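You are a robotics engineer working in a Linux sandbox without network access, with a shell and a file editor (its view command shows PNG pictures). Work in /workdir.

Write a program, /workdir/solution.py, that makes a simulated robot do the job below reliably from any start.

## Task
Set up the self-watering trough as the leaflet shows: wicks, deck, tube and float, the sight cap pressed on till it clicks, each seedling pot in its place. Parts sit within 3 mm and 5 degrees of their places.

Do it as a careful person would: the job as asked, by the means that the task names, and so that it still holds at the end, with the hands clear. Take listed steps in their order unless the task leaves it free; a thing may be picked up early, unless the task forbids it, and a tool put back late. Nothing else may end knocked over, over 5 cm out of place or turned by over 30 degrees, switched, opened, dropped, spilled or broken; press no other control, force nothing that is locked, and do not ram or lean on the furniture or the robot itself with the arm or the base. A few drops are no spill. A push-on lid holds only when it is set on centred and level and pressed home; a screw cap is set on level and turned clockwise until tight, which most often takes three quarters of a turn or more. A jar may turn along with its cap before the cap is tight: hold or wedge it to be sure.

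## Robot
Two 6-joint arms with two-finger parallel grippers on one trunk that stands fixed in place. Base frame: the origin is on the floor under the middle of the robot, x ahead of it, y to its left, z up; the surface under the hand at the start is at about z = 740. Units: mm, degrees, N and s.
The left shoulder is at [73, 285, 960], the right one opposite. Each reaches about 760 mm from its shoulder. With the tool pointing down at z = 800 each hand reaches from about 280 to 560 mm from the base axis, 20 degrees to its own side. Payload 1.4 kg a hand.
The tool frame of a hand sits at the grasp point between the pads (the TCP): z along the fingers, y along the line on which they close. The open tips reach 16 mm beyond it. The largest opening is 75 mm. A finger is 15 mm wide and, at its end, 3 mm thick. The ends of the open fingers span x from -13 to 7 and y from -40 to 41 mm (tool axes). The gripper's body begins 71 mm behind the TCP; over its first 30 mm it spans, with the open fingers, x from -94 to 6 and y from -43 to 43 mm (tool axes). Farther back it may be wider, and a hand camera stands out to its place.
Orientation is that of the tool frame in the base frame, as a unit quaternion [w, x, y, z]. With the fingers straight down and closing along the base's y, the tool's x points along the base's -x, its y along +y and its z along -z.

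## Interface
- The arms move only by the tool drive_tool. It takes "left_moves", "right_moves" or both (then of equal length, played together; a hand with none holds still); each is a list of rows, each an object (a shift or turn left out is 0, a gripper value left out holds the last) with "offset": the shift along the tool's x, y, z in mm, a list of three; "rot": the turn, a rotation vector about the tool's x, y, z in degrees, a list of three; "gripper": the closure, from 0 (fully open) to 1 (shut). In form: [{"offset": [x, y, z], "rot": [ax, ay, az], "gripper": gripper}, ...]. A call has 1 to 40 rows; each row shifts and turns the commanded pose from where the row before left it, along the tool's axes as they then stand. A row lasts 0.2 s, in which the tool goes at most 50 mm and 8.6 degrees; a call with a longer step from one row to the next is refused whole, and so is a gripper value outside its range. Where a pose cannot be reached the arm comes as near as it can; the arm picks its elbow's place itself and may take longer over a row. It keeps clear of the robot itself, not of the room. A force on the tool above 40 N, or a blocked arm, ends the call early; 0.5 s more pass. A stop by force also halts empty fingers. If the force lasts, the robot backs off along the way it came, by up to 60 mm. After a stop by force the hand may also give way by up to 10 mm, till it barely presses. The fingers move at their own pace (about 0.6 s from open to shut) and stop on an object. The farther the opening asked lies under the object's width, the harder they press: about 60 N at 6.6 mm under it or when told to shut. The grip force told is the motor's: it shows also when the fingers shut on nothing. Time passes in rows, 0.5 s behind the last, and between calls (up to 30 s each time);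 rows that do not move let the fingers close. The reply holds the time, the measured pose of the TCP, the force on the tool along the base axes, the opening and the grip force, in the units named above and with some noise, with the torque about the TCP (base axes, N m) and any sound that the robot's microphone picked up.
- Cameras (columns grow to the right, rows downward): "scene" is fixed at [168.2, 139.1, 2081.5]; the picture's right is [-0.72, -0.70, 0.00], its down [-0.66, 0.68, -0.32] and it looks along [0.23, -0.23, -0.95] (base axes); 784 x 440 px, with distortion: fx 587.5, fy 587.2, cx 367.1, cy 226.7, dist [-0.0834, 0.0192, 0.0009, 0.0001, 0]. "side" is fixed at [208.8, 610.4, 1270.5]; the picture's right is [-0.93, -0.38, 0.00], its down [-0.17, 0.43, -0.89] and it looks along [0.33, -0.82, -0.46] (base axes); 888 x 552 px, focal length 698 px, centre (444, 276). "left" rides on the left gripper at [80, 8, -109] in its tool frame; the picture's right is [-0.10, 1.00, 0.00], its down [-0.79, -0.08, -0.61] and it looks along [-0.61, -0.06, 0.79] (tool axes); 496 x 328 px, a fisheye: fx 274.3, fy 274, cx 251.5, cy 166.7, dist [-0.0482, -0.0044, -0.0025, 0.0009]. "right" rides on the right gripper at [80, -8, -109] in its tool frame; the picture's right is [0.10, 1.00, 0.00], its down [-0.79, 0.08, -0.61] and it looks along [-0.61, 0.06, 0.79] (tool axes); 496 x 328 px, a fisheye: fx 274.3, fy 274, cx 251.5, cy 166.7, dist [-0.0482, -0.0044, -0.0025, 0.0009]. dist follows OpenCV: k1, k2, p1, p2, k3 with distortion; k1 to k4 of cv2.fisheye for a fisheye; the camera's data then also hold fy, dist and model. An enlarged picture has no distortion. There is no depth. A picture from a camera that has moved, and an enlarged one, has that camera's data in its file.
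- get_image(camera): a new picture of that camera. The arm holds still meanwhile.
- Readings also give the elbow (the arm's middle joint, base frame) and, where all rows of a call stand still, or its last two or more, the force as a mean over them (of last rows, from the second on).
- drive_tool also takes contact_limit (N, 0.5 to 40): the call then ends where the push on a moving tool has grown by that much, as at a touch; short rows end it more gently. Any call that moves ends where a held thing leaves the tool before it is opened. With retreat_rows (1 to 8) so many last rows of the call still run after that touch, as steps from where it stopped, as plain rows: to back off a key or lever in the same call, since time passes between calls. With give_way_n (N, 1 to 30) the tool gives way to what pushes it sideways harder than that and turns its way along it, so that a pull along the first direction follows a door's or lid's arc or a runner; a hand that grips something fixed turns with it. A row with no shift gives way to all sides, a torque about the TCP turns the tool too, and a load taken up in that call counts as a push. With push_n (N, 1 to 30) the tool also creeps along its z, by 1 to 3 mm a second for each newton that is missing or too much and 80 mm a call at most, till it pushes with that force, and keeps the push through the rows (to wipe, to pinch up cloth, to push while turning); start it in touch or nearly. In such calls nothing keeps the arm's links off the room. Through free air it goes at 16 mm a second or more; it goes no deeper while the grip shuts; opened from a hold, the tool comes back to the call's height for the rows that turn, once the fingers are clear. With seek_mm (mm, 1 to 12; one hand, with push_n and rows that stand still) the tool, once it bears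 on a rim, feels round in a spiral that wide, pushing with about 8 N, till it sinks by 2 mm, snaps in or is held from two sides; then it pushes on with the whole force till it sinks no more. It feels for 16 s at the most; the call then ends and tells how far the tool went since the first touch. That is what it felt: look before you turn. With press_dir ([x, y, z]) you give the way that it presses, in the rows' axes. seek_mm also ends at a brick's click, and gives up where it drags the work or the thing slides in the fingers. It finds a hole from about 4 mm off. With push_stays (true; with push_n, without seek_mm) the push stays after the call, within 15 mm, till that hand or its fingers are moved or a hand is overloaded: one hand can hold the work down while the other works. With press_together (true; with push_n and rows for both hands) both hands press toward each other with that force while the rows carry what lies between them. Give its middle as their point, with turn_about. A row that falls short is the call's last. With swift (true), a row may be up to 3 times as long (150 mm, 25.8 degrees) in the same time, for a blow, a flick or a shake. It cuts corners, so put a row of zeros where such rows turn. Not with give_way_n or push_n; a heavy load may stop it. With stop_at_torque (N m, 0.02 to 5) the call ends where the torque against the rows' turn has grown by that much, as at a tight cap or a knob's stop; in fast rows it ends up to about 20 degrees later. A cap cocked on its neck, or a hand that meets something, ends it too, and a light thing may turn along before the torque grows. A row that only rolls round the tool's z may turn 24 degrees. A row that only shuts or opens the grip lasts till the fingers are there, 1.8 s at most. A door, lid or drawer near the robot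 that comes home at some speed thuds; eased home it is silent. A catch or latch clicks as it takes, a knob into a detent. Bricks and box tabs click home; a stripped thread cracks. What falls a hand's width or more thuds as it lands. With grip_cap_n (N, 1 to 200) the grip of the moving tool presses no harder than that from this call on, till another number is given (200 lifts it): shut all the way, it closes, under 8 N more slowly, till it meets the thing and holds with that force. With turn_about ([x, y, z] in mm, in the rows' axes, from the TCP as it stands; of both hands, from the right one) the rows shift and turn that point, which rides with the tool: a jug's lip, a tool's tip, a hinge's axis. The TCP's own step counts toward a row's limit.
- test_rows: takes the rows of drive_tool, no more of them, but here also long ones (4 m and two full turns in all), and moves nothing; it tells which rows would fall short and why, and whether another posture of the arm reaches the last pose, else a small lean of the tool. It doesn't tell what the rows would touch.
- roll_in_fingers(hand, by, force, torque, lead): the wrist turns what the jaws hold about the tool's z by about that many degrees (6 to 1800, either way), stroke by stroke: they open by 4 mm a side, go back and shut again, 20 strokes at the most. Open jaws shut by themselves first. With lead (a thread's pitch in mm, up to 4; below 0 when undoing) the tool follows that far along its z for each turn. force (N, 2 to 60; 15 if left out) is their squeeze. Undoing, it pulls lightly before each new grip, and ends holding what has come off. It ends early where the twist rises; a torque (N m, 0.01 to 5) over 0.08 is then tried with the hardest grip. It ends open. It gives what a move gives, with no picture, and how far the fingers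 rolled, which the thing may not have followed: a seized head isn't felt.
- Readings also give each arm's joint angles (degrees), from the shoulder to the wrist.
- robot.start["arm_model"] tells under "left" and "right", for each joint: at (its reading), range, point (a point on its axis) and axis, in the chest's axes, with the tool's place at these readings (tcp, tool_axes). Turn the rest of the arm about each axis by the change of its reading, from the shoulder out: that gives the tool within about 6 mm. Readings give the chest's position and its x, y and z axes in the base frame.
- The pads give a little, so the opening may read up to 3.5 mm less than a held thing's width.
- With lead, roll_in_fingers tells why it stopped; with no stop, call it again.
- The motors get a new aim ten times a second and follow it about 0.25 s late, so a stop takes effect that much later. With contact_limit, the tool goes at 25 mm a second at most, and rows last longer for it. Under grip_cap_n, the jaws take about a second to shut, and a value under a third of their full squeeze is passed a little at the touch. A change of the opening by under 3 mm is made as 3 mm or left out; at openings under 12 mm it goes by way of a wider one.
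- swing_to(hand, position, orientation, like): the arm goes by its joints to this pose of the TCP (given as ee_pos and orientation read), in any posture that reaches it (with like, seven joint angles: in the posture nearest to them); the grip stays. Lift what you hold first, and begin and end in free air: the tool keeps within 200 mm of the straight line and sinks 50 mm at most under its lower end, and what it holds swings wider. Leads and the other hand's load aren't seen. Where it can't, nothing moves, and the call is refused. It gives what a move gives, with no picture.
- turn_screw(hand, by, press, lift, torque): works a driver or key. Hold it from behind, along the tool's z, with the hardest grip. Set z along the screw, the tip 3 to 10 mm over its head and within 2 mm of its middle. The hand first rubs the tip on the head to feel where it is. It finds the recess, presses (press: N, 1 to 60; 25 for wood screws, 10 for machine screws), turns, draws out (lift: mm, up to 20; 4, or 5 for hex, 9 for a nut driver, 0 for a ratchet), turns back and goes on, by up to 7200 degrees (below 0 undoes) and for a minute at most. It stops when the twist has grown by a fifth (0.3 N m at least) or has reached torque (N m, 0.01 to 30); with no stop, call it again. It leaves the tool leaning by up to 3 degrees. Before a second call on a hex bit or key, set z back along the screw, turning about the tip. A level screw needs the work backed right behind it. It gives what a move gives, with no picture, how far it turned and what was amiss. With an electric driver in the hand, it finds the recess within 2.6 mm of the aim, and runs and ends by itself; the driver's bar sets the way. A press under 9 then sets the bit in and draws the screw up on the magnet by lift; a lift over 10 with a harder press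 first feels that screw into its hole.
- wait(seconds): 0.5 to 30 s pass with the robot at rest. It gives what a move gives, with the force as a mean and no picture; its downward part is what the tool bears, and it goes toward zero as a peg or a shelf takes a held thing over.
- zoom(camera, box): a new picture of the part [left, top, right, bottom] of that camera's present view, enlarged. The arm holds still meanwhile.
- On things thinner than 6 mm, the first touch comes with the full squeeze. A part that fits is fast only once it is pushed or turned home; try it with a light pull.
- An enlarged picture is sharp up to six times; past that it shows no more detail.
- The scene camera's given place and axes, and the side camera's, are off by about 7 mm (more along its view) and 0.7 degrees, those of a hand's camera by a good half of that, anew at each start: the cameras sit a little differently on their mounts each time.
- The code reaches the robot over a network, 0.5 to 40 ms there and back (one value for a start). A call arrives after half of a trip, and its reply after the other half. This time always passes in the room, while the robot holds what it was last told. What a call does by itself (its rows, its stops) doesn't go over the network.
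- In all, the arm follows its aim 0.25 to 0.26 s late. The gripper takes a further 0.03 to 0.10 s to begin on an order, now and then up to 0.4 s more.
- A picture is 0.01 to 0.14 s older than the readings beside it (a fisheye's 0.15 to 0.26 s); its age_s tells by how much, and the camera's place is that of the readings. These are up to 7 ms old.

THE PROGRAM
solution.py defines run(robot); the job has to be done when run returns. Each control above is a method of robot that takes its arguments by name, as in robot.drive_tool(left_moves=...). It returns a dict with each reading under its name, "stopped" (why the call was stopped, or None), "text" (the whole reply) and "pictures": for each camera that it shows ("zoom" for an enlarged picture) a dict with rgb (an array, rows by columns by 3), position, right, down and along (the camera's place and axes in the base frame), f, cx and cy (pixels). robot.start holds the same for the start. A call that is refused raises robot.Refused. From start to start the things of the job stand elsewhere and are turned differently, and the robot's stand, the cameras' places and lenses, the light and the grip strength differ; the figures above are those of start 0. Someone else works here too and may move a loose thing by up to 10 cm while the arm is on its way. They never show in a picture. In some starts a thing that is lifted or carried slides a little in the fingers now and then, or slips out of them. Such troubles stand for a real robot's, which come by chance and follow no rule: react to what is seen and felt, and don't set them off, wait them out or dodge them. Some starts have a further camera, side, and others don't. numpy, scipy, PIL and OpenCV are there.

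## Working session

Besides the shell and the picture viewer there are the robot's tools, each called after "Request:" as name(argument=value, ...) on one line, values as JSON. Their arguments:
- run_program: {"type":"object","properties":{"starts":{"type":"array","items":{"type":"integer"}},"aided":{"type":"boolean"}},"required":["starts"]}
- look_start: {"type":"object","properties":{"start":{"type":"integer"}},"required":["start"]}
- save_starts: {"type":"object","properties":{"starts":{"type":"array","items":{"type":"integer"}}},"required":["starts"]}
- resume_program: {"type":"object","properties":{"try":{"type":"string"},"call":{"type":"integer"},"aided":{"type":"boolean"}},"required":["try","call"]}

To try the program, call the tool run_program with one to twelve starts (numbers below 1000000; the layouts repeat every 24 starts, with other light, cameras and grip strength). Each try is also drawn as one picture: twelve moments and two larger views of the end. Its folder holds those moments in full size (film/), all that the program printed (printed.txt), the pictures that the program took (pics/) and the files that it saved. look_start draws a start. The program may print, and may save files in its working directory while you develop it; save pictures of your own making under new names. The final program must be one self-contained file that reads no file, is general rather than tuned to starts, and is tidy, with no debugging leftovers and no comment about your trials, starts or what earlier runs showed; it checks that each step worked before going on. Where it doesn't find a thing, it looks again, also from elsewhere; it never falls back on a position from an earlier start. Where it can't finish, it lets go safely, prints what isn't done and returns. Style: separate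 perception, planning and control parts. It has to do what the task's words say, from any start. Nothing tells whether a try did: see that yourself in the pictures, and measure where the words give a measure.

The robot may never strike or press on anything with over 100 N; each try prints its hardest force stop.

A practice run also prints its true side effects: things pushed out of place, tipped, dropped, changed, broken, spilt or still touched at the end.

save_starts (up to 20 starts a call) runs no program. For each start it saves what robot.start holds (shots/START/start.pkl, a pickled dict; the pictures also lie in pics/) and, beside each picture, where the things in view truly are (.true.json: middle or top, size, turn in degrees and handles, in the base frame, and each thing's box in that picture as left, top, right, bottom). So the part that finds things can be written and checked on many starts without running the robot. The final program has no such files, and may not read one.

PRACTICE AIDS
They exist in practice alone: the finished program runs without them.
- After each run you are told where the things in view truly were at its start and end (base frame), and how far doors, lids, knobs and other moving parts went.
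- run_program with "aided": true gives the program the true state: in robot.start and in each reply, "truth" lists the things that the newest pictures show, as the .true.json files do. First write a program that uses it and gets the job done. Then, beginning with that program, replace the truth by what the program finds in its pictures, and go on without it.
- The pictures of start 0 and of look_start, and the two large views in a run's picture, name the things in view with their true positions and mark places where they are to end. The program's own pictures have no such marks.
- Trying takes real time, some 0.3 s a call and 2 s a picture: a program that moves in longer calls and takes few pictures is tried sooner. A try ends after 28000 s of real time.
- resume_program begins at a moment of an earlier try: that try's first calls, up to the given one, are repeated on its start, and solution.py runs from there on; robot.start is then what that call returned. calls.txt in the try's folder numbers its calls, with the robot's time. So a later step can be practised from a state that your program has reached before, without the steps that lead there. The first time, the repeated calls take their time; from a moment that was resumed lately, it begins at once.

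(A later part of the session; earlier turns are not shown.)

Request:
run_program(starts=[614947,253417,115543,220668,974324,973565])

```text
start 614947: the program ran to its end; ended at 549 s after 366 calls; force stops 0; side effects: none; picture: runs/043_start614947/film.png
truly, at the start (base frame, mm): watering trough middle [675.0, -133.0, 771.0], turned 97.0 degrees; clay wick middle [552.0, -255.0, 758.0], turned 4.0 degrees; clay wick middle [453.0, -256.0, 758.0], turned -146.0 degrees; clay wick middle [586.0, 45.0, 758.0], turned -34.0 degrees; pot deck middle [571.0, 164.0, 754.0], turned 3.0 degrees; level tube middle [518.0, 32.0, 775.0], turned 178.0 degrees; level float middle [444.0, -132.0, 789.0], turned -92.0 degrees; pink seedling pot middle [459.0, -358.0, 787.0], turned 10.0 degrees; yellow seedling pot middle [446.0, -458.0, 787.0], turned -127.0 degrees; blue seedling pot middle [554.0, -322.0, 787.0], turned 167.0 degrees; sight cap middle [374.0, -48.0, 755.0], turned 62.0 degrees; parts block middle [445.0, -89.0, 748.0], turned -92.0 degrees; address label middle [563.0, 440.0, 815.0], turned -90.0 degrees; plant carton right bottom flap middle [436.0, 635.0, 744.0], turned to -0.0 degrees (shut 90.0, open 0.0); label feeder middle [589.0, 440.0, 777.0], turned -90.0 degrees; plant carton back bottom flap middle [432.0, 670.0, 751.0], turned to 0.0 degrees (shut 90.0, open 0.0)
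truly, at the end (base frame, mm): watering trough middle [675.0, -133.0, 771.0], turned 97.0 degrees; clay wick middle [687.0, -230.0, 766.0], turned 17.0 degrees; clay wick middle [680.0, -172.0, 766.0], turned -146.0 degrees; clay wick middle [670.0, -93.0, 766.0], turned -35.0 degrees; pot deck middle [674.0, -132.0, 804.0], turned 97.0 degrees; level tube middle [662.0, -36.0, 783.0], turned 179.0 degrees; level float middle [662.0, -36.0, 792.0], turned -90.0 degrees; pink seedling pot middle [688.0, -230.0, 812.0], turned 31.0 degrees; yellow seedling pot middle [680.0, -171.0, 812.0], turned -67.0 degrees; blue seedling pot middle [669.0, -93.0, 812.0], turned 167.0 degrees; sight cap middle [662.0, -36.0, 835.0], turned 157.0 degrees; plant carton right bottom flap middle [436.0, 635.0, 744.0], turned to -0.0 degrees (shut 90.0, open 0.0); plant carton back bottom flap middle [432.0, 670.0, 751.0], turned to 0.0 degrees (shut 90.0, open 0.0)
truly, parts that move: plant carton right bottom flap turns from 90 (shut) to 0 (open) degrees: -0 at the start, -0 to -0 on the way, -0 at the end; plant carton back bottom flap turns from 90 (shut) to 0 (open) degrees: 0 at the start, 0 to 0 on the way, 0 at the end
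The trough is set up.

start 253417: the program ran to its end; ended at 464 s after 315 calls; force stops 0; side effects: none; picture: runs/043_start253417/film.png
truly, at the start (base frame, mm): watering trough middle [538.0, -190.0, 771.0], turned -90.0 degrees; clay wick middle [537.0, -9.0, 758.0], turned -128.0 degrees; clay wick middle [602.0, -278.0, 758.0], turned 133.0 degrees; clay wick middle [322.0, -328.0, 758.0], turned -99.0 degrees; pot deck middle [451.0, 154.0, 754.0], turned 141.0 degrees; level tube middle [403.0, -372.0, 775.0], turned -137.0 degrees; level float middle [348.0, -138.0, 789.0], turned -90.0 degrees; pink seedling pot middle [613.0, -514.0, 787.0], turned -39.0 degrees; yellow seedling pot middle [473.0, -401.0, 787.0], turned 55.0 degrees; blue seedling pot middle [579.0, -421.0, 787.0], turned -3.0 degrees; sight cap middle [301.0, -433.0, 755.0], turned -17.0 degrees; parts block middle [348.0, -95.0, 748.0], turned -90.0 degrees; filter screen middle [438.0, -615.0, 757.0], turned -90.0 degrees; valve wheel middle [348.0, -665.0, 753.0], turned -90.0 degrees; trough leaflet middle [725.0, -211.0, 873.0], turned -90.0 degrees; filter bowl middle [533.0, -630.0, 767.0], turned -90.0 degrees
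truly, at the end (base frame, mm): watering trough middle [538.0, -190.0, 771.0], turned -90.0 degrees; clay wick middle [538.0, -150.0, 766.0], turned -138.0 degrees; clay wick middle [538.0, -230.0, 766.0], turned -79.0 degrees; pot deck middle [538.0, -189.0, 804.0], turned -90.0 degrees; level tube middle [539.0, -288.0, 783.0], turned -126.0 degrees; level float middle [538.0, -287.0, 792.0], turned -123.0 degrees; pink seedling pot middle [538.0, -92.0, 812.0], turned -59.0 degrees; yellow seedling pot middle [538.0, -149.0, 812.0], turned 115.0 degrees; blue seedling pot middle [539.0, -228.0, 812.0], turned -53.0 degrees; sight cap middle [539.0, -288.0, 835.0], turned -180.0 degrees; plant carton back bottom flap middle [332.0, 570.0, 751.0], turned to 0.0 degrees (shut 90.0, open 0.0); plant carton right bottom flap middle [336.0, 535.0, 744.0], turned to -0.0 degrees (shut 90.0, open 0.0); valve wheel middle [348.0, -665.0, 753.0], turned -90.0 degrees; plant carton front bottom flap middle [332.0, 720.0, 742.0], turned to 0.0 degrees (shut 90.0, open 0.0); pressure gauge middle [358.0, -750.0, 755.0], turned -65.0 degrees; plant carton left bottom flap middle [336.0, 755.0, 748.0], turned to 0.0 degrees (shut 90.0, open 0.0)
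truly, parts that move: plant carton back bottom flap turns from 90 (shut) to 0 (open) degrees: 0 at the start, 0 to 0 on the way, 0 at the end; plant carton right bottom flap turns from 90 (shut) to 0 (open) degrees: -0 at the start, -0 to -0 on the way, -0 at the end; plant carton front bottom flap turns from 90 (shut) to 0 (open) degrees: 0 at the start, 0 to 0 on the way, 0 at the end; plant carton left bottom flap turns from 90 (shut) to 0 (open) degrees: 0 at the start, 0 to 0 on the way, 0 at the end; plant carton right wall turns from 90 (shut) to 0 (open) degrees: 2 at the start, 2 to 2 on the way, 2 at the end; plant carton right top flap turns from 90 (shut) to 0 (open) degrees: -0 at the start, -0 to -0 on the way, -0 at the end
The trough is set up.

start 115543: the program ran to its end; ended at 474 s after 331 calls; force stops 0; side effects: none; picture: runs/043_start115543/film.png
truly, at the start (base frame, mm): watering trough middle [620.0, -133.0, 771.0], turned -96.0 degrees; clay wick middle [467.0, 6.0, 758.0], turned 174.0 degrees; clay wick middle [360.0, -171.0, 758.0], turned -123.0 degrees; clay wick middle [487.0, -177.0, 758.0], turned 102.0 degrees; pot deck middle [512.0, 136.0, 754.0], turned 3.0 degrees; level tube middle [473.0, -236.0, 775.0], turned 149.0 degrees; level float middle [408.0, -163.0, 789.0], turned -90.0 degrees; pink seedling pot middle [387.0, -337.0, 787.0], turned 141.0 degrees; yellow seedling pot middle [717.0, -419.0, 787.0], turned -102.0 degrees; blue seedling pot middle [489.0, -403.0, 787.0], turned -117.0 degrees; sight cap middle [484.0, -72.0, 755.0], turned 2.0 degrees; parts block middle [408.0, -120.0, 748.0], turned -90.0 degrees; address label middle [513.0, 390.0, 815.0], turned -90.0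 degrees
truly, at the end (base frame, mm): watering trough middle [620.0, -133.0, 771.0], turned -96.0 degrees; clay wick middle [617.0, -172.0, 766.0], turned 134.0 degrees; clay wick middle [624.0, -93.0, 766.0], turned -154.0 degrees; clay wick middle [630.0, -34.0, 766.0], turned 104.0 degrees; pot deck middle [620.0, -133.0, 804.0], turned -96.0 degrees; level tube middle [611.0, -230.0, 783.0], turned 148.0 degrees; level float middle [611.0, -230.0, 792.0], turned -98.0 degrees; pink seedling pot middle [630.0, -36.0, 812.0], turned 152.0 degrees; yellow seedling pot middle [625.0, -94.0, 812.0], turned -33.0 degrees; blue seedling pot middle [616.0, -172.0, 812.0], turned -58.0 degrees; sight cap middle [611.0, -230.0, 835.0], turned 175.0 degrees; plant carton back bottom flap middle [382.0, 620.0, 751.0], turned to 0.0 degrees (shut 90.0, open 0.0); valve wheel middle [398.0, -615.0, 753.0], turned -90.0 degrees; plant carton right bottom flap middle [386.0, 585.0, 744.0], turned to -0.0 degrees (shut 90.0, open 0.0); pressure gauge middle [408.0, -700.0, 755.0], turned -65.0 degrees
truly, parts that move: plant carton back bottom flap turns from 90 (shut) to 0 (open) degrees: 0 at the start, 0 to 0 on the way, 0 at the end; plant carton right bottom flap turns from 90 (shut) to 0 (open) degrees: -0 at the start, -0 to -0 on the way, -0 at the end
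The trough is set up.

start 220668: the program ran to its end; ended at 495 s after 301 calls; force stops 0; side effects: none; picture: runs/043_start220668/film.png
truly, at the start (base frame, mm): watering trough middle [513.0, -136.0, 771.0], turned -104.0 degrees; clay wick middle [398.0, -176.0, 758.0], turned 13.0 degrees; clay wick middle [270.0, -131.0, 758.0], turned 141.0 degrees; clay wick middle [374.0, -381.0, 758.0], turned -171.0 degrees; pot deck middle [401.0, 221.0, 754.0], turned -42.0 degrees; level tube middle [369.0, -227.0, 775.0], turned -43.0 degrees; level float middle [308.0, -113.0, 789.0], turned -90.0 degrees; pink seedling pot middle [470.0, -370.0, 787.0], turned 148.0 degrees; yellow seedling pot middle [274.0, -292.0, 787.0], turned -142.0 degrees; blue seedling pot middle [656.0, -424.0, 787.0], turned 7.0 degrees; sight cap middle [391.0, -97.0, 755.0], turned 165.0 degrees; parts block middle [308.0, -70.0, 748.0], turned -90.0 degrees; filter screen middle [388.0, -515.0, 757.0], turned -90.0 degrees; address label middle [413.0, 440.0, 815.0], turned -90.0 degrees
truly, at the end (base frame, mm): watering trough middle [513.0, -136.0, 771.0], turned -104.0 degrees; clay wick middle [504.0, -175.0, 766.0], turned -6.0 degrees; clay wick middle [536.0, -41.0, 766.0], turned 80.0 degrees; clay wick middle [522.0, -97.0, 766.0], turned -151.0 degrees; pot deck middle [513.0, -135.0, 804.0], turned -104.0 degrees; level tube middle [489.0, -231.0, 783.0], turned -52.0 degrees; level float middle [490.0, -230.0, 792.0], turned -115.0 degrees; pink seedling pot middle [537.0, -39.0, 812.0], turned -143.0 degrees; yellow seedling pot middle [522.0, -95.0, 812.0], turned -22.0 degrees; blue seedling pot middle [503.0, -173.0, 812.0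], turned -63.0 degrees; sight cap middle [489.0, -231.0, 835.0], turned 144.0 degrees; valve wheel middle [298.0, -565.0, 753.0], turned -90.0 degrees; plant carton right bottom flap middle [286.0, 635.0, 744.0], turned to -0.0 degrees (shut 90.0, open 0.0); plant carton back bottom flap middle [282.0, 670.0, 751.0], turned to 0.0 degrees (shut 90.0, open 0.0); pressure gauge middle [308.0, -650.0, 755.0], turned -65.0 degrees; address label middle [413.0, 440.0, 815.0], turned -90.0 degrees
truly, parts that move: plant carton right bottom flap turns from 90 (shut) to 0 (open) degrees: -0 at the start, -0 to -0 on the way, -0 at the end; plant carton back bottom flap turns from 90 (shut) to 0 (open) degrees: 0 at the start, 0 to 0 on the way, 0 at the end; plant carton right wall turns from 90 (shut) to 0 (open) degrees: 2 at the start, 2 to 2 on the way, 2 at the end
The trough is set up.

start 974324: the program ran to its end; ended at 624 s after 410 calls; force stops 0; side effects: none; picture: runs/043_start974324/film.png
truly, at the start (base frame, mm): watering trough middle [664.0, -156.0, 771.0], turned -90.0 degrees; clay wick middle [594.0, -330.0, 758.0], turned -98.0 degrees; clay wick middle [557.0, -286.0, 758.0], turned -83.0 degrees; clay wick middle [396.0, -383.0, 758.0], turned 105.0 degrees; pot deck middle [516.0, 127.0, 754.0], turned 120.0 degrees; level tube middle [399.0, -340.0, 775.0], turned 23.0 degrees; level float middle [459.0, -228.0, 789.0], turned -84.0 degrees; pink seedling pot middle [539.0, -118.0, 787.0], turned 166.0 degrees; yellow seedling pot middle [574.0, -208.0, 787.0], turned -84.0 degrees; blue seedling pot middle [473.0, -416.0, 787.0], turned 105.0 degrees; sight cap middle [365.0, -165.0, 755.0], turned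 104.0 degrees; parts block middle [454.0, -185.0, 748.0], turned -84.0 degrees
truly, at the end (base frame, mm): watering trough middle [664.0, -156.0, 771.0], turned -90.0 degrees; clay wick middle [663.0, -116.0, 766.0], turned -79.0 degrees; clay wick middle [663.0, -196.0, 766.0], turned -83.0 degrees; clay wick middle [663.0, -58.0, 766.0], turned 79.0 degrees; pot deck middle [663.0, -155.0, 804.0], turned -90.0 degrees; level tube middle [664.0, -254.0, 783.0], turned 21.0 degrees; level float middle [664.0, -254.0, 792.0], turned -88.0 degrees; pink seedling pot middle [662.0, -56.0, 812.0], turned -176.0 degrees; yellow seedling pot middle [663.0, -114.0, 812.0], turned -54.0 degrees; blue seedling pot middle [664.0, -194.0, 812.0], turned 132.0 degrees; sight cap middle [664.0, -254.0, 835.0], turned -179.0 degrees; plant carton back bottom flap middle [432.0, 570.0, 751.0], turned to 0.0 degrees (shut 90.0, open 0.0); plant carton right bottom flap middle [436.0, 535.0, 744.0], turned to -0.0 degrees (shut 90.0, open 0.0)
truly, parts that move: plant carton back bottom flap turns from 90 (shut) to 0 (open) degrees: 0 at the start, 0 to 0 on the way, 0 at the end; plant carton right bottom flap turns from 90 (shut) to 0 (open) degrees: -0 at the start, -0 to -0 on the way, -0 at the end; plant carton right wall turns from 90 (shut) to 0 (open) degrees: 2 at the start, 2 to 2 on the way, 2 at the end
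The trough is set up.

start 973565: the program ran to its end; ended at 422 s after 284 calls; force stops 0; side effects: none; picture: runs/043_start973565/film.png
truly, at the start (base frame, mm): watering trough middle [492.0, -89.0, 771.0], turned 91.0 degrees; clay wick middle [360.0, -334.0, 758.0], turned 29.0 degrees; clay wick middle [600.0, -108.0, 758.0], turned -74.0 degrees; clay wick middle [465.0, -322.0, 758.0], turned 50.0 degrees; pot deck middle [403.0, 181.0, 754.0], turned 140.0 degrees; level tube middle [470.0, -411.0, 775.0], turned 95.0 degrees; level float middle [275.0, -111.0, 789.0], turned -96.0 degrees; pink seedling pot middle [278.0, -390.0, 787.0], turned 141.0 degrees; yellow seedling pot middle [371.0, -397.0, 787.0], turned -145.0 degrees; blue seedling pot middle [368.0, -126.0, 787.0], turned -124.0 degrees; sight cap middle [380.0, -36.0, 755.0], turned 133.0 degrees; parts block middle [280.0, -68.0, 748.0], turned -96.0 degrees; address label middle [413.0, 390.0, 815.0], turned -90.0 degrees; label feeder middle [439.0, 390.0, 777.0], turned -90.0 degrees; filter screen middle [388.0, -565.0, 757.0], turned -90.0 degrees
truly, at the end (base frame, mm): watering trough middle [492.0, -89.0, 771.0], turned 91.0 degrees; clay wick middle [491.0, -49.0, 766.0], turned -51.0 degrees; clay wick middle [494.0, -187.0, 766.0], turned -99.0 degrees; clay wick middle [492.0, -128.0, 766.0], turned 70.0 degrees; pot deck middle [491.0, -89.0, 804.0], turned 91.0 degrees; level tube middle [490.0, 10.0, 783.0], turned 137.0 degrees; level float middle [490.0, 10.0, 792.0], turned -69.0 degrees; pink seedling pot middle [493.0, -188.0, 812.0], turned 131.0 degrees; yellow seedling pot middle [493.0, -129.0, 812.0], turned -175.0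 degrees; blue seedling pot middle [489.0, -50.0, 812.0], turned -94.0 degrees; sight cap middle [490.0, 10.0, 835.0], turned -150.0 degrees; plant carton back bottom flap middle [282.0, 620.0, 751.0], turned to 0.0 degrees (shut 90.0, open 0.0); plant carton right bottom flap middle [286.0, 585.0, 744.0], turned to -0.0 degrees (shut 90.0, open 0.0); valve wheel middle [298.0, -615.0, 753.0], turned -90.0 degrees; pressure gauge middle [308.0, -700.0, 755.0], turned -65.0 degrees; plant carton back wall middle [376.0, 620.0, 751.0], turned to 178.0 degrees (shut 90.0, open 0.0)
truly, parts that move: plant carton back bottom flap turns from 90 (shut) to 0 (open) degrees: 0 at the start, 0 to 0 on the way, 0 at the end; plant carton right bottom flap turns from 90 (shut) to 0 (open) degrees: -0 at the start, -0 to -0 on the way, -0 at the end; plant carton back wall turns from 90 (shut) to 0 (open) degrees: 178 at the start, 178 to 178 on the way, 178 at the end; plant carton right wall turns from 90 (shut) to 0 (open) degrees: 2 at the start, 2 to 2 on the way, 2 at the end
The trough is set up.
```

```bash
cd /workdir; for d in runs/043_*; do echo == $d; grep "!!\|STOP\|SHORT\|END" $d/out.txt | cut -c1-170 | head -20; done; ls runs/043_start974324 | head -30
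```

```text
== runs/043_start115543
!! The trough is set up.
END 331 1096 s, cpu 78 MB 497
== runs/043_start220668
!! The trough is set up.
END 301 1123 s, cpu 102 MB 508
== runs/043_start253417
!! The trough is set up.
END 315 1111 s, cpu 74 MB 472
== runs/043_start614947
   SHORT 130 inger_gap: 18.7
   SHORT 160 ger_gap: 45.9
!! The trough is set up.
END 366 1288 s, cpu 80 MB 491
== runs/043_start973565
!! The trough is set up.
END 284 1021 s, cpu 83 MB 500
== runs/043_start974324
!! The trough is set up.
END 410 1401 s, cpu 98 MB 488
calls.txt
ck10
ck106
ck115
ck125
ck137
ck149
ck156
ck17
ck173
ck182
ck194
ck208
ck218
ck239
ck247
ck260
ck274
ck28
ck300
ck310
ck325
ck336
ck345
ck358
ck384
ck394
ck407
ck41
ck53
```

View /workdir/runs/043_start974324/film.png

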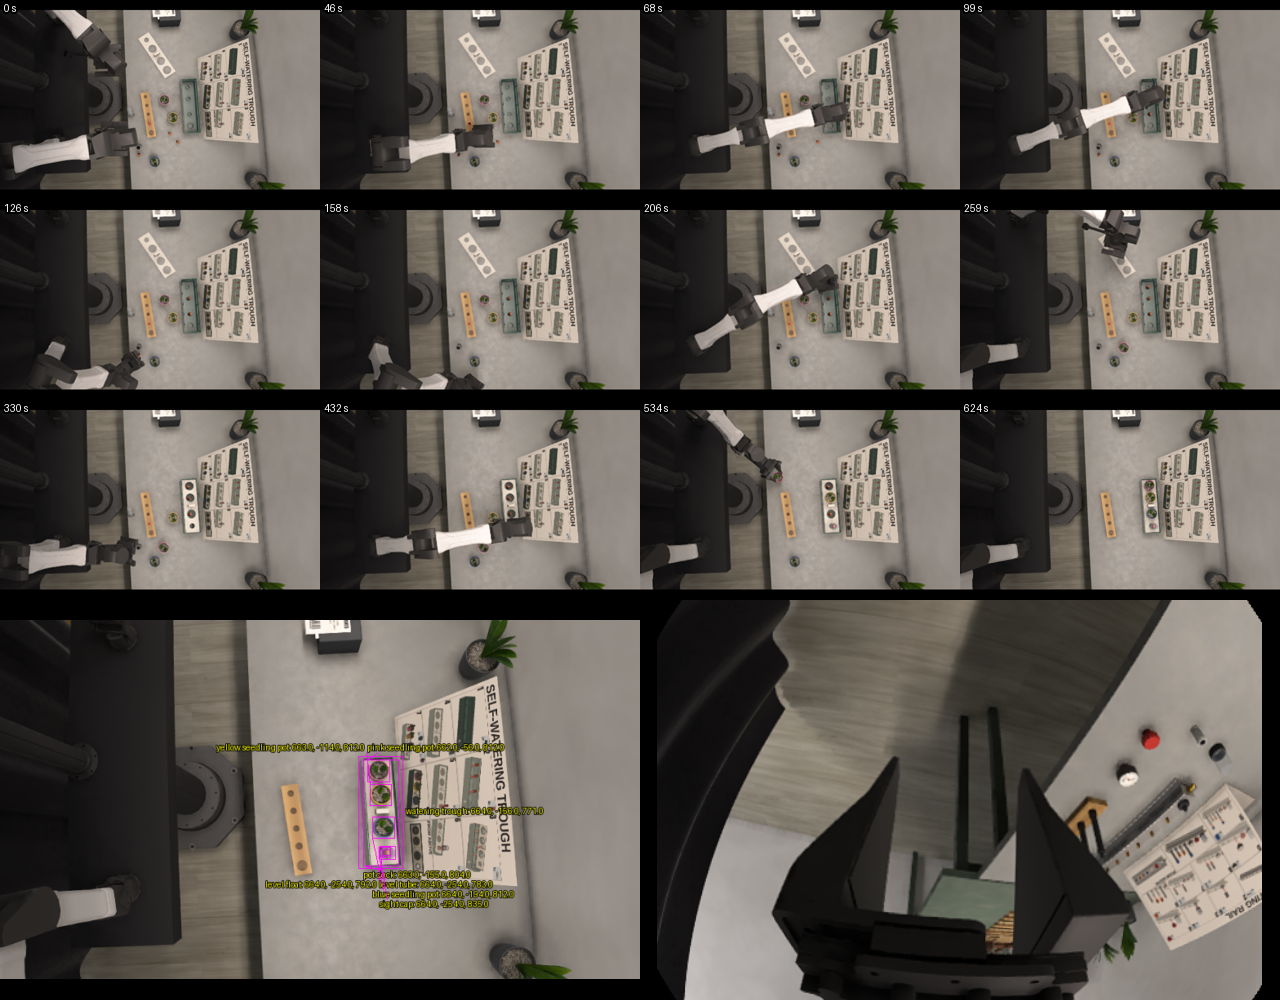

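```bash
cd /workdir && sed -n 1,140p src/b_parts.py; ls runs/043_start974324 | grep -v "^ck"; ls shots | head -3; python3 - <<'E'
import json,glob
f=sorted(glob.glob('shots/*/pics/*scene.true.json'))[0]
print(f); print(open(f).read()[:700])
E
```

```text
# ======================================================================================
# Models of the parts and of the hand
# ======================================================================================

TABLE = 740.0
ANY = np.zeros(3)
LIGHT = np.ones(3) / 3
RED = np.array([1.0, -0.7, -0.3])
WOOD = np.array([0.6, 0.2, -0.8])
POT_CUES = {"pink": (1.0, -1.3, 0.3), "yellow": (0.4, 0.4, -0.8), "blue": (-0.9, 0.0, 0.9)}

WICK_SEATS = (-98.0, -40.0, 40.0)        # along the trough, whose +x end takes the tube
TUBE_SEAT = 98.0
POT_SEATS = {"pink": -98.0, "yellow": -40.0, "blue": 40.0}      # as the leaflet shows them
FLOOR, SOCKET_TOP, LEDGE, RIM = 8.4, 18.4, 50.0, 62.0
PLATE = 4.0                              # the deck's thickness
CAP_DEPTH = 8.0                          # how far the cap goes onto the tube
LEAFLET_DEPTH, LEAFLET_TOP = 134.0, 265.0
# a finger's sections in the tool frame: z, x of the back edge, thickness
FINGER = [(16, -5, 2.6), (1.5, -18, 5.3), (-12, -30, 7.6), (-37.5, -57, 18.3), (-57, -92, 26)]


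def trough_shape():
    s = Shape().bound((0, 0, 31), 145)
    s.solid(box((-134, 134), (-39, 39), (1, LEDGE - 0.5)), box((-127.1, 127.1), (-32.1, 32.1), (FLOOR - 0.1, 80)))
    flare = [(i * x, j * y, z) for i in (1, -1) for j in (1, -1) for x, y, z in ((128, 33, 40), (134.9, 39.9, 72))]
    s.solid(box((-134, 134), (-39, 39), (LEDGE - 0.5, RIM - 0.7)), hull(flare))
    s.rectangle(133.8, 38.8, RIM - 0.8, (-1, -1), ANY, facing=(-1, 0))
    s.rectangle(132.3, 37.3, RIM - 0.3, (1, 0), ANY, facing=(1, -0.25))
    s.rectangle(127.05, 32.1, LEDGE - 0.4, (1, 0), LIGHT, 9, facing=(-1, 0))
    s.rectangle(129.95, 35.1, LEDGE + 0.1, (-1, 0), LIGHT, 9, facing=(-1, 0))
    s.rectangle(126.6, 31.85, FLOOR, (-1, 0), LIGHT, 9, facing=(-1, 0))
    for i, j in itertools.product((1, -1), repeat=2):
        for away in ((-i, 0, 0), (0, -j, 0)):
            s.line((134.2 * i, 39.1 * j, 6), (134.2 * i, 39.1 * j, 58), (-i, -j, 0), ANY, facing=away)
    for x, inner in [(x, 8.95) for x in WICK_SEATS] + [(TUBE_SEAT, 13.85)]:
        s.solid(drum(inner + 2.3, FLOOR, inner + 2.3, SOCKET_TOP, x), drum(inner + 0.2, 0, inner + 0.2, 30, x))
        s.circle(inner, SOCKET_TOP, (1, 0), LIGHT, x, 16, facing=(-1, 0.1))
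        s.circle(inner + 2.45, SOCKET_TOP, (-1, 0), LIGHT, x, 16, facing=(1, 0))
    return s


def deck_shape():
    holes = [(x, 21.25) for x in WICK_SEATS] + [(TUBE_SEAT, 12.85)]
    s = Shape().bound((0, 0, 10), 136)
    s.solid(box((-129, 129), (-34, 34), (0, PLATE)), *[drum(r + 0.2, -8, r + 0.2, 12, x) for x, r in holes])
    s.solid(box((-6, 6), (-16, 16), (0, 29)))
    s.rectangle(129, 34.05, PLATE, (-1, 0), LIGHT, 8)
    for x, r in holes:
        s.circle(r, PLATE, (1, 0), LIGHT, x, 32)
    return s


def block_shape():
    s = Shape().bound((0, 0, 8), 120).solid(box((-115, 115), (-22, 22), (0, 17)))
    s.rectangle(115, 22, 17, (-1, 0), WOOD, facing=(-1, 0))
    s.rectangle(115, 22, 0, (-1, 1), WOOD, facing=(1, 0))
    return s


def leaflet_shape():
    """The leaning card, from the middle of its lower edge on; x runs along that edge."""
    corners = [(-210, 0, 1), (210, 0, 1), (210, LEAFLET_DEPTH, LEAFLET_TOP), (-210, LEAFLET_DEPTH, LEAFLET_TOP)]
    s = Shape().bound((0, 67, 132), 260).solid(hull(corners + [(x, y + 2, z - 1) for x, y, z in corners]))
    for a, b, inside, step in ((0, 1, (0, 1, 0), 7), (1, 2, (-1, 0, 0), 12), (3, 0, (1, 0, 0), 12)):
        s.line(corners[a], corners[b], inside, ANY, step)
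    return s


def wick_shape():
    return Shape().bound((0, 0, 18), 20).turned([(5.4, 0), (7, 2.8), (7, 33.2), (5.4, 36)], RED)


def tube_shape():
    s = Shape().bound((0, 0, 35), 38).turned([(12, 0), (12, 70)], ANY, drum(9.1, -8, 9.1, 78))
    for z, face in ((0, -1), (70, 1)):
        s.circle(8.85, z, (1, 0), LIGHT, n=32, facing=(0, face))
    s.circle(12, 70, (-1, 0), ANY, n=32, facing=(1, 0))
    return s


def float_shape():
    s = Shape().bound((0, 0, 44), 46).turned([(6.1, 0), (8.05, 3.2), (8.05, 20.2), (2.86, 23.3)], ANY)
    s.circle(8.05, 20.2, (-1, 1), LIGHT, n=32, facing=(1, 0))
    return s.turned([(2.86, 23.3), (2.86, 62.5), (4.3, 62.5), (6.44, 65.25), (6.44, 85.25), (4.3, 88)], RED)


def cap_shape(line):
    """The collar and the two rings on the glass, which look `line` mm wide."""
    s = Shape().bound((0, 0, 25), 30).turned([(15.1, 0), (15.1, 11.0)], ANY, drum(12, -8, 12, 20))
    s.circle(12.3, 0, (1, 0), LIGHT, n=32, facing=(0, -1))
    for z, side in itertools.product((25.4, 41.4), (1, -1)):
        s.circle(13.35, z + side * line / 2, (0, side), LIGHT, n=32, facing=(1, 0))
    if line > 2:
        s.cones.append((13.25, 14, 13.25, 48, ANY, 10))
    return s


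def pot_shape(colour):
    s = Shape().bound((0, 0, 25), 36).turned([(17.2, 0), (19.7, 30), (25, 30), (25, 50.1)], POT_CUES[colour])
    s.circle(25, 50.1, (-1, 0), LIGHT, n=32, facing=(1, 0))
    s.circle(22.93, 50.1, (1, 0), LIGHT, n=32, facing=(-1, 0))
    return s


def finger_outline(gap):
    """The fingers' dark outline as the hand's camera sees it, in the tool frame."""
    lines = [((5.84, 2.9, 14.5), (5.78, 6.86, -7.5), (0, -1, 0), 0),
             ((6.12, 9.34, -16.5), (6.06, 18.24, -37.5), (0, -1, 0), 0),
             ((6.5, 0.3, 14.0), (6.5, 1.5, 14.0), (-1, 0, -1), 0),
             ((-17.9, 0.12, 1.5), (-44.1, 1.9, -27.5), (0, 1, 0), 30),
             ((-5.4, 0.12, 15.0), (-11.8, 0.12, 8.5), (0, 1, 0), 30),
             ((3.5, 0.12, 15.6), (-3.5, 0.12, 15.6), (0, 1, 0), 60)]
    s = Shape()
    for side, (a, b, inside, least_gap) in itertools.product((1, -1), lines):
        if gap > least_gap:
            ends = (np.array([a, b]) + (0, gap / 2, 0)) * (1, side, 1)
            s.line(*ends, np.array(inside) * (1, side, 1), -LIGHT, min(2.0, np.linalg.norm(ends[1] - ends[0]) / 4))
    return s


def finger_points(gap, side):
    """Corners of one finger's convex pieces in the tool frame."""
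    pieces = [[(x, y, z) for z, back, thick in part for x in (6.3, back) for y in (0, thick)]
              for part in (FINGER[:3], FINGER[2:])]
    return [(np.array(piece, float) + (0, gap / 2, 0)) * (1, side, 1) for piece in pieces]


@functools.lru_cache(None)
def hand_shape(gap):
    """The fingers and the gripper's body as solids that hide things from the hand's camera."""
    s = Shape().bound((-40, 0, -60), 150)
    for side in (1, -1):
        for piece in finger_points(gap, side):
            s.solid(hull(piece))
    return s.solid(box((-94, 8), (-46, 46), (-101, -56)))


def hand_balls(gap):
    """Balls (x, y, z, radius) in the tool frame that outline the fingers, the body and the camera."""
calls.txt
drive.pkl
film
film.png
meas.pkl
out.txt
pics
printed.txt
solution.py
zooms.txt
0
1
10
shots/0/pics/000_scene.true.json
{"time_s": 0.0, "things": [{"name": "watering trough", "centre": [565.0, -209.0, 771.0], "size": [270.0, 80.0, 62.0], "yaw": 99.0, "tilt": 0, "foot_top_z": [740.0, 802.0], "box": [304, 145, 397, 257]}, {"name": "clay wick", "centre": [480.0, -399.0, 758.0], "size": [14.0, 14.0, 36.0], "yaw": 22.0, "tilt": 0, "foot_top_z": [740.0, 776.0], "box": [428, 168, 435, 178]}, {"name": "clay wick", "centre": [291.0, -140.0, 758.0], "size": [14.0, 14.0, 36.0], "yaw": -75.0, "tilt": 0, "foot_top_z": [740.0, 776.0], "box": [413, 296, 420, 304]}, {"name": "clay wick", "centre": [305.0, -390.0, 758.0], "size": [14.0, 14.0, 36.0], "yaw": 104.0, "tilt": 0, "foot_top_z": [740.0, 776.0], "box": [479, 218, 487,
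```

```bash
cd /workdir && cat src/i_handle.py
```

```text
# ======================================================================================
# Control: taking, carrying and placing parts
# ======================================================================================

class Trouble(Exception):
    """A step didn't go as planned; the bench has to be looked over again."""


class Handler:
    """Carries out hops, checking each stage by sight and touch."""

    def __init__(self, bench, eyes, planner, hands):
        self.bench, self.eyes, self.planner, self.hands = bench, eyes, planner, hands
        self.cap_clicked = False

    # ---- travelling

    def balls(self, hand):
        """Balls that outline the hand and its load."""
        balls = hand_balls(hand.gap)
        if hand.held:
            part = hand.held.kind.balls()
            balls = np.vstack([balls, np.c_[apply(hand.held.local, part[:, :3]), part[:, 3]]])
        return balls

    def swing(self, hand, q, gap=None):
        """Travels to the joint angles through free air."""
        room = self.planner.room()
        for _ in range(3):
            way = find_way(room, hand.arm, hand.joints, q, self.balls(hand))
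            arrived = hand.follow(way[1:], 25 if hand.held else 35, gap)
            self.check_grip(hand)
            if arrived:
                return
            hand.go(shifted(hand.pose, 15 * UP))
        raise Trouble("the arm doesn't get through")

    def travel(self, hand, pose, gap=None):
        """Brings a hand to a pose, once the other one is out of the way."""
        for other in self.hands:
            if other is not hand:
                self.park(other)
        self.swing(hand, hand.arm.solve(pose)[0], gap)
        hand.settle(pose, 4, 1)

    def park(self, hand):
        if np.abs(hand.joints - hand.parked).max() > 8:
            self.swing(hand, hand.parked)

    def check_grip(self, hand):
        if hand.held and hand.gap < hand.held_gap - 4:
            thing, hand.held = hand.held, None
            thing.lose()
            raise Trouble(f"the {thing.kind.name} slipped out of the fingers")

    # ---- looking

    def look_over(self, hand, thing):
        """Measures a loose thing and its neighbours, the plainest first; tells what `Eyes.measure` tells of it."""
        bench, eyes = self.bench, self.eyes
        near = [t for t in bench.neighbours(thing.middle, 110) if t is not thing]
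        for t in near + [thing]:
            t.doubt(t.shake() / 8)
        view, seen = eyes.picture(hand, [thing], 80), {}
        for t in sorted(near + [thing], key=lambda t: -eyes.in_sight(hand, view, bench.stand_in(t))):
            if t is thing and bench.either_way(thing) and not thing.sighted:
                eyes.check_ends(hand, view, thing)
            seen[t] = eyes.measure(hand, view, bench.stand_in(t))
        if seen[thing]:
            thing.sighted = hand.registered = True
        missing = [t for t in near if seen[t] is False and not t.rechecked and t.in_full_view(hand.camera, view)]
        for t in near:
            t.rechecked = t in missing or (t.rechecked and not seen[t])
        if missing:
            raise Trouble(f"the {missing[0].kind.name} may have been moved")
        return seen[thing]

    def look_from(self, hand, pose, thing):
        """Looks a thing over from a pose; a hand that hasn't seen anything yet also measures its fingers there."""
        self.travel(hand, pose, FULL_GAP)
        if not hand.registered:
            self.eyes.find_fingers(hand)
        return self.look_over(hand, thing)

    def sight(self, hands, thing):
        """Makes sure from a safe height that a loose thing is where it is thought to be.

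        Each hand first looks at the trough, which shows where its camera truly is.
        """
        trough = self.bench.trough
        for hand, pose in self.planner.viewpoints(hands, thing.corners, 260, thing)[:2]:
            if not hand.registered and thing is not trough:
                for _, over_trough in self.planner.viewpoints([hand], trough.corners, 260, trough)[:1]:
                    self.look_from(hand, over_trough, trough)
            if self.look_from(hand, pose, thing):
                return
        thing.refute(0 if thing.sighted else 1)
        raise Trouble(f"the {thing.kind.name} isn't where it was")

    def search(self, thing, seats=()):
        """Looks with the hands' cameras for a thing that the scene camera doesn't show."""
        guesses = [shifted(seat.pose, up * UP) for seat in seats for up in (0, 10)]
        within = 110 if thing.kind.round else 160
        for n, point in enumerate(self.planner.search_places(thing)):
            views = self.planner.viewpoints(self.hands, ring_points(60, 15, n=8) + point, 2.6 * within)
            for hand, pose in views[:2 if n < 3 else 1]:
                self.travel(hand, pose, FULL_GAP)
                if self.eyes.search(hand, thing, point, within, guesses):
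                    return
        raise Trouble(f"the {thing.kind.name} is nowhere to be seen")

    def measure_held(self, hand):
        """Measures how the part sits in the fingers; tells what `Eyes.measure` tells."""
        thing = hand.held
        thing.doubt(thing.shake() / 100)
        return self.eyes.measure(hand, self.eyes.picture(hand, [thing], 8), thing)

    # ---- taking

    def hover(self, thing, hop):
        """Brings the open hand over the thing; tells whether it sees it from there."""
        gap, rise = opening(hop.grasp, hop.source), max(thing.top - hop.take[2, 3] + 30, 45)
        pose = hover_pose(self.planner.room(), hop.hand.arm, hop.take, rise, hand_balls(gap))
        self.travel(hop.hand, pose, min(gap + 20, FULL_GAP))
        return self.look_over(hop.hand, thing)

    def approach(self, thing, hop):
        """Looks at the thing with the hand that is to take it."""
        if not (hop.hand.registered and self.hover(thing, hop)):
            self.sight([hop.hand], thing)

    def take(self, thing, hop):
        """Comes down round the thing, correcting by sight on the way, grips it and lifts it."""
        hand, kind, gap = hop.hand, thing.kind, opening(hop.grasp, hop.source)
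        grasp, rise = inv(thing.pose) @ hop.take, max(thing.top - hop.take[2, 3] + 20, 20)
        away = twist_between(hand.pose, hop.take)
        if np.linalg.norm(away[3:]) > 12 * DEG or np.linalg.norm(away[:3]) > 1.5 * rise + 60:
            self.hover(thing, hop)
        above = shifted(thing.pose @ grasp, rise * UP)
        hand.go(shifted(above, max(hand.pose[2, 3] - above[2, 3], 0) * UP), above, gap=gap)
        for height in (rise, 0):
            seen = self.eyes.measure(hand, self.eyes.picture(hand, [thing], 8), thing)
            if seen is False and height:
                thing.refute(0.4)
                raise Trouble(f"the {kind.name} isn't where it was")
            if seen is None:
                self.look_over(hand, thing)
            hand.settle(shifted(thing.pose @ grasp, height * UP), 1.2)
            hand.settle(thing.pose @ grasp, 1.2)
        hand.close(kind.squeeze)
        if not -4 < hand.gap - hop.grasp.width < (8 if thing.lying else 3):
            hand.open(gap)
            hand.go(above)
            thing.refute(0.4)
            raise Trouble(f"the fingers didn't close well on the {kind.name}")
        thing.grip(hand.tool, hop.grasp)
        hand.held, hand.held_gap = thing, hand.gap
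        hand.go(shifted(hand.pose, hop.source.rise * UP))
        self.check_grip(hand)

    # ---- setting down

    def holding_at(self, hand, pose):
        """The tool's pose that brings the held part to a pose; a round part keeps its present spin."""
        thing = hand.held
        if thing.kind.round:
            pose = frame(turn_onto(thing.pose[:3, 2], pose[:3, 2]) @ thing.pose[:3, :3], pose[:3, 3])
        return pose @ inv(thing.local)

    def carry(self, hand, sites):
        """Takes the held part to a place above the best of the sites, and tells which; None if none will do.

        A part that has slid in the fingers on the way gets a new plan.
        """
        thing = hand.held
        for _ in range(3):
            placing, grip = self.planner.placing(thing, hand, sites), thing.local
            if not placing:
                return None
            site, pose = placing
            self.travel(hand, shifted(pose, site.rise * UP))
            if self.measure_held(hand) is False and site.seat:
                raise Trouble(f"the {thing.kind.name} isn't seen in the fingers")
            if np.linalg.norm((grip - thing.local)[:3, 3]) < 4 and angle_between(grip[:3, 2], thing.local[:3, 2]) < 4:
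                break
        return site

    def release(self, hand, site):
        """Opens the fingers and draws them up."""
        thing, hand.held = hand.held, None
        hand.open(min(hand.gap + 2 * site.play + 1, FULL_GAP))
        hand.go(shifted(hand.pose, max(thing.top - hand.pose[2, 3] + 25, 25) * UP), step=8)

    def set_down(self, hand, site):
        """Lowers the held part onto the table and lets it go."""
        thing = hand.held
        hand.settle(self.holding_at(hand, shifted(site.pose, 5 * UP)), 0.8)
        hand.settle(self.holding_at(hand, shifted(site.pose, -0.5 * UP)), 0.8, 2)
        self.check_grip(hand)
        if thing.pose[2, 3] > site.pose[2, 3] + 9:
            raise Trouble(f"something is under the {thing.kind.name}")
        thing.rest(shifted(site.pose, (thing.pose - site.pose)[:3, 3] * (1, 1, 0)), 3, 4)
        self.release(hand, site)

    def put_aside(self, hand):
        """Sets the held part down at any free place."""
        site = self.carry(hand, self.planner.stops(self.planner.room(), hand.held)) or self.carry(
            hand, self.planner.stops(self.planner.room(), hand.held, lying=True))
        if not site:
            raise Trouble(f"there is no place for the {hand.held.kind.name}")
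        self.set_down(hand, site)

    def let_go(self, hand):
        """Lowers the held part right where it is till it touches something, and opens the fingers."""
        thing = hand.held
        hand.go(shifted(hand.pose, (TABLE - thing.corners[:, 2].min()) * UP), step=4, touching=True, contact_limit=8)
        thing.lose()
        self.release(hand, Site(thing.pose))

    # ---- inserting

    def hold_over(self, hand, seat, height):
        """The tool's pose that holds the part `height` over its seat."""
        pose = self.holding_at(hand, shifted(seat.pose, height * UP))
        if hand.arm.solve(pose)[1] < -1.5:
            raise Trouble(f"the arm can't bring the {hand.held.kind.name} to its place as it is held")
        return pose

    def look_in(self, hand, seat):
        """Measures the held part and what it is to enter in one picture."""
        self.check_grip(hand)
        view = hand.camera.look_at(seat.outline(hand.held), 8)
        for thing in dict.fromkeys((self.bench.landmark, seat.guide, hand.held)):
            self.eyes.measure(hand, view, thing)

    def align(self, hand, seat, height):
        """Holds the part `height` over its seat, looking and correcting until it is about centred there."""
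        for _ in range(4):
            hand.settle(self.hold_over(hand, seat, height), 1.0, 3, hand.held.local[:3, 3])
            self.look_in(hand, seat)
            if seat.offset(hand.held) < 2 and seat.lean(hand.held) < 1.5:
                return

    def lower(self, hand, seat, height, width=0.0):
        """Centres the part and lowers it gently to a height over its seat; tells whether it got there.

        With a `width` it bears on what it meets, and feels round in a spiral that wide.
        """
        goal = self.hold_over(hand, seat, height)
        spiral = [shifted(goal, direction(30 * i) * width * np.sqrt(i / 32)) for i in range(1, 33)] + [goal]
        hand.go(shifted(goal, (hand.pose - goal)[2, 3] * UP), goal, *spiral * bool(width), step=3, touching=True)
        self.check_grip(hand)
        miss = (hand.pose - goal)[:3, 3]
        return miss[2] < 3 and np.hypot(*miss[:2]) < 6

    def enter(self, hand, seat, height):
        """Leads the part's foot through an opening; where it meets the rim, it feels for the way in."""
        for width in (2.0, 3.0, 4.0):
            self.align(hand, seat, height + 3)
            if self.lower(hand, seat, height - 6):
                return
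            self.look_in(hand, seat)
            if self.lower(hand, seat, height - 7, width):
                return
            self.look_in(hand, seat)
            hand.go(self.hold_over(hand, seat, height + 3))
        raise Trouble(f"the {hand.held.kind.name} doesn't go in")

    def leaning(self, hand, seat, way, clear, out, height, lean):
        """The tool's pose that leans the held part one `way`, with its foot `out` mm off its seat toward `clear`."""
        foot = seat.pose[:3, 3] + out * clear + height * UP
        return self.holding_at(hand, frame(rot(np.cross(UP, way) * lean * DEG), foot))

    def hook(self, hand, seat, gate):
        """Works a part through a snug opening: its low side catches the rim, and it is righted against that."""
        thing, ahead = hand.held, heading(hand.pose[:3, 2] - hand.pose[:3, 0])
        ways = [direction(ahead + turn) for turn in (0, 180, 90, -90)]
        poses = np.array([self.leaning(hand, seat, way, way, 0, gate, 15) for way in ways])
        way = ways[np.argmin(hold_costs(self.planner.room(), hand.arm, poses, hand.gap, 5) + (0, 1, 3, 3))]
        clear = way if thing.kind is CAP else -way      # the cap goes round its rim, the tube inside
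        at, foot = functools.partial(self.leaning, hand, seat, way, clear), thing.local[:3, 3]
        for out, over in ((3, 1), (4.5, 0), (2, 0.5), (6, -1)):
            for _ in range(2):
                hand.settle(at(out, gate + 6, 15), 0.8, 3, foot)
                self.look_in(hand, seat)
            hand.go(at(out, gate + over, 15), step=3, touching=True)
            hand.bear([(at(0, gate + over, 15), 0 * UP), (at(1 - out, gate + over - 0.5, 15), -0.7 * clear)], foot)
            hand.bear([(at(-2, gate - 1, 10), -0.7 * clear - UP), (at(-2, gate - 3, 5), -0.7 * clear - 2 * UP),
                       (at(-1, gate - 6, 0), -0.3 * clear - 3 * UP)], foot)
            self.look_in(hand, seat)
            if seat.height(thing) < gate - 3 and seat.offset(thing) < 7 and seat.lean(thing) < 6:
                return
            hand.go(shifted(hand.pose, (gate + 7 - seat.height(thing)) * UP))
        raise Trouble(f"the {thing.kind.name} doesn't go in")

    def press(self, hand, seat):
        """Presses the cap down, harder each time, till it clicks."""
        for force in (14, 20, 26, 32):
            pose = self.hold_over(hand, seat, seat.height(hand.held))
            hand.bear([(pose, -f * UP) for f in (3, force, force, 0)], hand.held.local[:3, 3])
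            self.look_in(hand, seat)
            self.cap_clicked = hand.clicked
            if self.cap_clicked:
                return
        if seat.height(hand.held) > 2:
            raise Trouble("the sight cap doesn't go home")

    def insert(self, hand, site):
        """Leads the held part through its seat's openings, one after the other, and lets it go there."""
        thing, seat, landmark = hand.held, site.seat, self.bench.landmark
        self.bench.trough.doubt(self.bench.trough.shake() / 8)
        if self.eyes.measure(hand, self.eyes.picture(hand, [landmark], 10), landmark) is False:
            raise Trouble("the trough isn't where it was")
        hand.clicked = False
        for gate in seat.gates:
            if gate > site.drop:
                (self.hook if gate == seat.snug else self.enter)(hand, seat, gate)
        if thing.kind is CAP:
            self.press(hand, seat)
        elif seat.height(thing) > site.drop + 2:
            self.lower(hand, seat, site.drop)
        thing.seat(seat)
        self.release(hand, site)
        self.inspect([hand], thing)

    def sits(self, hand, view, thing):
        """Whether the picture shows the part in its place."""
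        for guide in dict.fromkeys((self.bench.landmark, thing.place.guide)):
            self.eyes.measure(hand, view, guide)
        return self.eyes.measure(hand, view, thing) and thing.place.holds(thing)

    def inspect(self, hands, thing):
        """Looks, if need be from several sides, at whether a part that was let go sits in its place."""
        for hand, pose in self.planner.viewpoints(hands, thing.corners, 180 + thing.kind.radius, thing):
            self.travel(hand, pose)
            if self.sits(hand, self.eyes.picture(hand, [thing], 60 if thing.kind.round else 15), thing):
                return
            thing.seat(thing.place)
        if not (thing.kind is CAP and self.cap_clicked):
            thing.lose()
            raise Trouble(f"the {thing.kind.name} doesn't sit right")

    def review(self, things):
        """Checks in one picture that the things still sit in their places, and looks closer where that isn't clear."""
        for hand, pose in self.planner.viewpoints(self.hands, np.vstack([t.corners for t in things]), 260, *things)[:1]:
            self.travel(hand, pose)
            view = self.eyes.picture(hand, [self.bench.trough, *things], 10)
            things = [t for t in things if not self.sits(hand, view, t)]
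        for thing in things:
            thing.seat(thing.place)
            self.inspect(self.hands, thing)
```

```bash
cd /workdir && cat src/j_job.py
```

```text
# ======================================================================================
# The job
# ======================================================================================

def leaflet_steps(b):
    """The steps in the leaflet's order, each as (parts, their seats)."""
    wick_seats = [Seat(b.trough, x, FLOOR, [10], 62, 2.5, ((0, 0), (4, 1), (7, 3))) for x in WICK_SEATS]
    steps = [(b.wicks, wick_seats),
             ([b.deck], [Seat(b.trough, 0, LEDGE, [12], 24, 5, ((0, 0),))]),
             ([b.tube], [Seat(b.deck, TUBE_SEAT, FLOOR - LEDGE, [45.6, 10], 62, 4, ((0, 0), (4, 1)), snug=45.6)]),
             ([b.float], [Seat(b.tube, 0, 0, [70], 80, 4, ((4, 0), (10, 0.5)))]),
             ([b.cap], [Seat(b.tube, 0, 70 - CAP_DEPTH, [26, CAP_DEPTH], 36, 4, ((0, 0),), snug=CAP_DEPTH)])]
    for colour in ("yellow", "pink", "blue"):
        drops = ((1, 0), (5, 0.7), (10, 1.5), (17, 3))
        steps.append(([b.pots[colour]], [Seat(b.deck, POT_SEATS[colour], -26, [30], 40, 2.5, drops)]))
    return steps


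class Job:
    """Works through the steps, and starts afresh from what it sees whenever something has gone wrong."""

    PATIENCE = 32          # for one part: each pick or place takes 1 of it, each trouble 4

    def __init__(self, robot):
        self.bench = Bench()
        self.hands = [Hand(robot, side, self.bench.belief) for side in ("left", "right")]
        self.eyes = Eyes(robot, self.bench, self.hands)
        self.planner = Planner(self.bench, self.hands)
        self.handler = Handler(self.bench, self.eyes, self.planner, self.hands)
        self.steps, self.failures = leaflet_steps(self.bench), (Trouble, robot.Refused, np.linalg.LinAlgError)
        self.hop, self.deliveries = None, 0
        self.surveyed = self.reviewed = False

    def prepare(self):
        """Measures how the hands' cameras sit, and clears the scene camera's view."""
        for hand in self.hands:
            for gap in (FULL_GAP, 40):
                hand.open(gap)
                self.eyes.find_fingers(hand)
            hand.follow([hand.parked])

    def survey(self):
        for hand in self.hands:
            self.handler.park(hand)
        self.eyes.survey()
        self.surveyed = True

    def find_trough(self):
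        trough = self.bench.trough
        if trough.state == "lost":
            self.handler.search(trough)
            self.survey()
        self.handler.sight([min(self.hands, key=lambda hand: np.linalg.norm(hand.arm.base - trough.middle))], trough)
        self.eyes.map_clutter()

    def fetch(self, things, seats):
        """Picks up one of the things, or what is in its way."""
        if all(thing.state == "lost" for thing in things):
            self.handler.search(things[0], seats)
        things, seen = [thing for thing in things if thing.state == "loose"], set()
        while True:
            plan = self.planner.next_hop(things, [site for seat in seats for site in seat.sites()])
            if not plan:
                unsure = [t for t in things + self.bench.neighbours(seats[0].pose[:3, 3], 150) if not t.sighted]
                if not unsure:
                    things[0].refute(0.5)
                    raise Trouble(f"there is no way to bring the {things[0].kind.name} to its place")
                self.handler.sight(self.hands, unsure[0])
                continue
            thing, self.hop = plan
            if (thing, self.hop.hand) in seen:
                self.deliveries = 0
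                return self.handler.take(thing, self.hop)
            self.handler.approach(thing, self.hop)
            seen.add((thing, self.hop.hand))

    def deliver(self, hand):
        """Brings the held part to where its hop ends; if that keeps failing, it is set down to be taken anew."""
        self.deliveries += 1
        target = self.hop.target
        hopeful = self.bench.trough.sighted and self.deliveries <= (2 if target.seat else 1)
        site = hopeful and self.handler.carry(hand, target.seat.sites() if target.seat else [target])
        if not site:
            self.handler.put_aside(hand)
        elif site.seat:
            self.handler.insert(hand, site)
        else:
            self.handler.set_down(hand, site)

    def open_steps(self):
        """The parts and the free seats of the steps that aren't done."""
        steps = [([t for t in things if t.state != "seated"],
                  [seat for seat in seats if not any(t.state == "seated" and t.place is seat for t in things)])
                 for things, seats in self.steps]
        return [(things, seats) for things, seats in steps if seats]

    def advance(self):
        """Does what is to be done next."""
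        if not self.surveyed:
            self.survey()
        holders, steps = [hand for hand in self.hands if hand.held], self.open_steps()
        if holders:
            self.deliver(holders[0])
        elif self.bench.trough.state == "lost" or not self.bench.trough.sighted:
            self.find_trough()
        elif steps:
            self.fetch(*steps[0])
        else:
            self.handler.review([*self.bench.pots.values(), self.bench.cap])
            self.reviewed = True

    def attempt(self, action, *arguments):
        """Tells whether the action went without trouble; after trouble the table has to be surveyed again."""
        try:
            action(*arguments)
        except self.failures as trouble:
            print("Trouble:", trouble)
            self.surveyed = False
            return False
        return True

    def work(self):
        """Goes on till all is done and checked, or till one part has used up the patience."""
        patience, fewest = self.PATIENCE, np.inf
        while patience > 0 and not self.reviewed:
            patience -= 1 if self.attempt(self.advance) else 4
            left = sum(len(seats) for _, seats in self.open_steps())
            if left < fewest:
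                patience, fewest = self.PATIENCE, left

    def finish(self):
        """Lets go of what is still held, draws the hands back and tells how the job stands."""
        for hand in self.hands:
            for way in (self.handler.put_aside, self.handler.let_go):
                if hand.held:
                    self.attempt(way, hand)
            self.attempt(self.handler.park, hand)
        left = [thing.kind.name for things, _ in self.open_steps() for thing in things]
        if self.bench.cap.state == "seated" and not self.handler.cap_clicked:
            left.append("the sight cap is on, but didn't click")
        print("Not done: " + ", ".join(left) if left else "The trough is set up.")


def run(robot):
    job = Job(robot)
    job.prepare()
    try:
        job.work()
    finally:
        job.finish()
```

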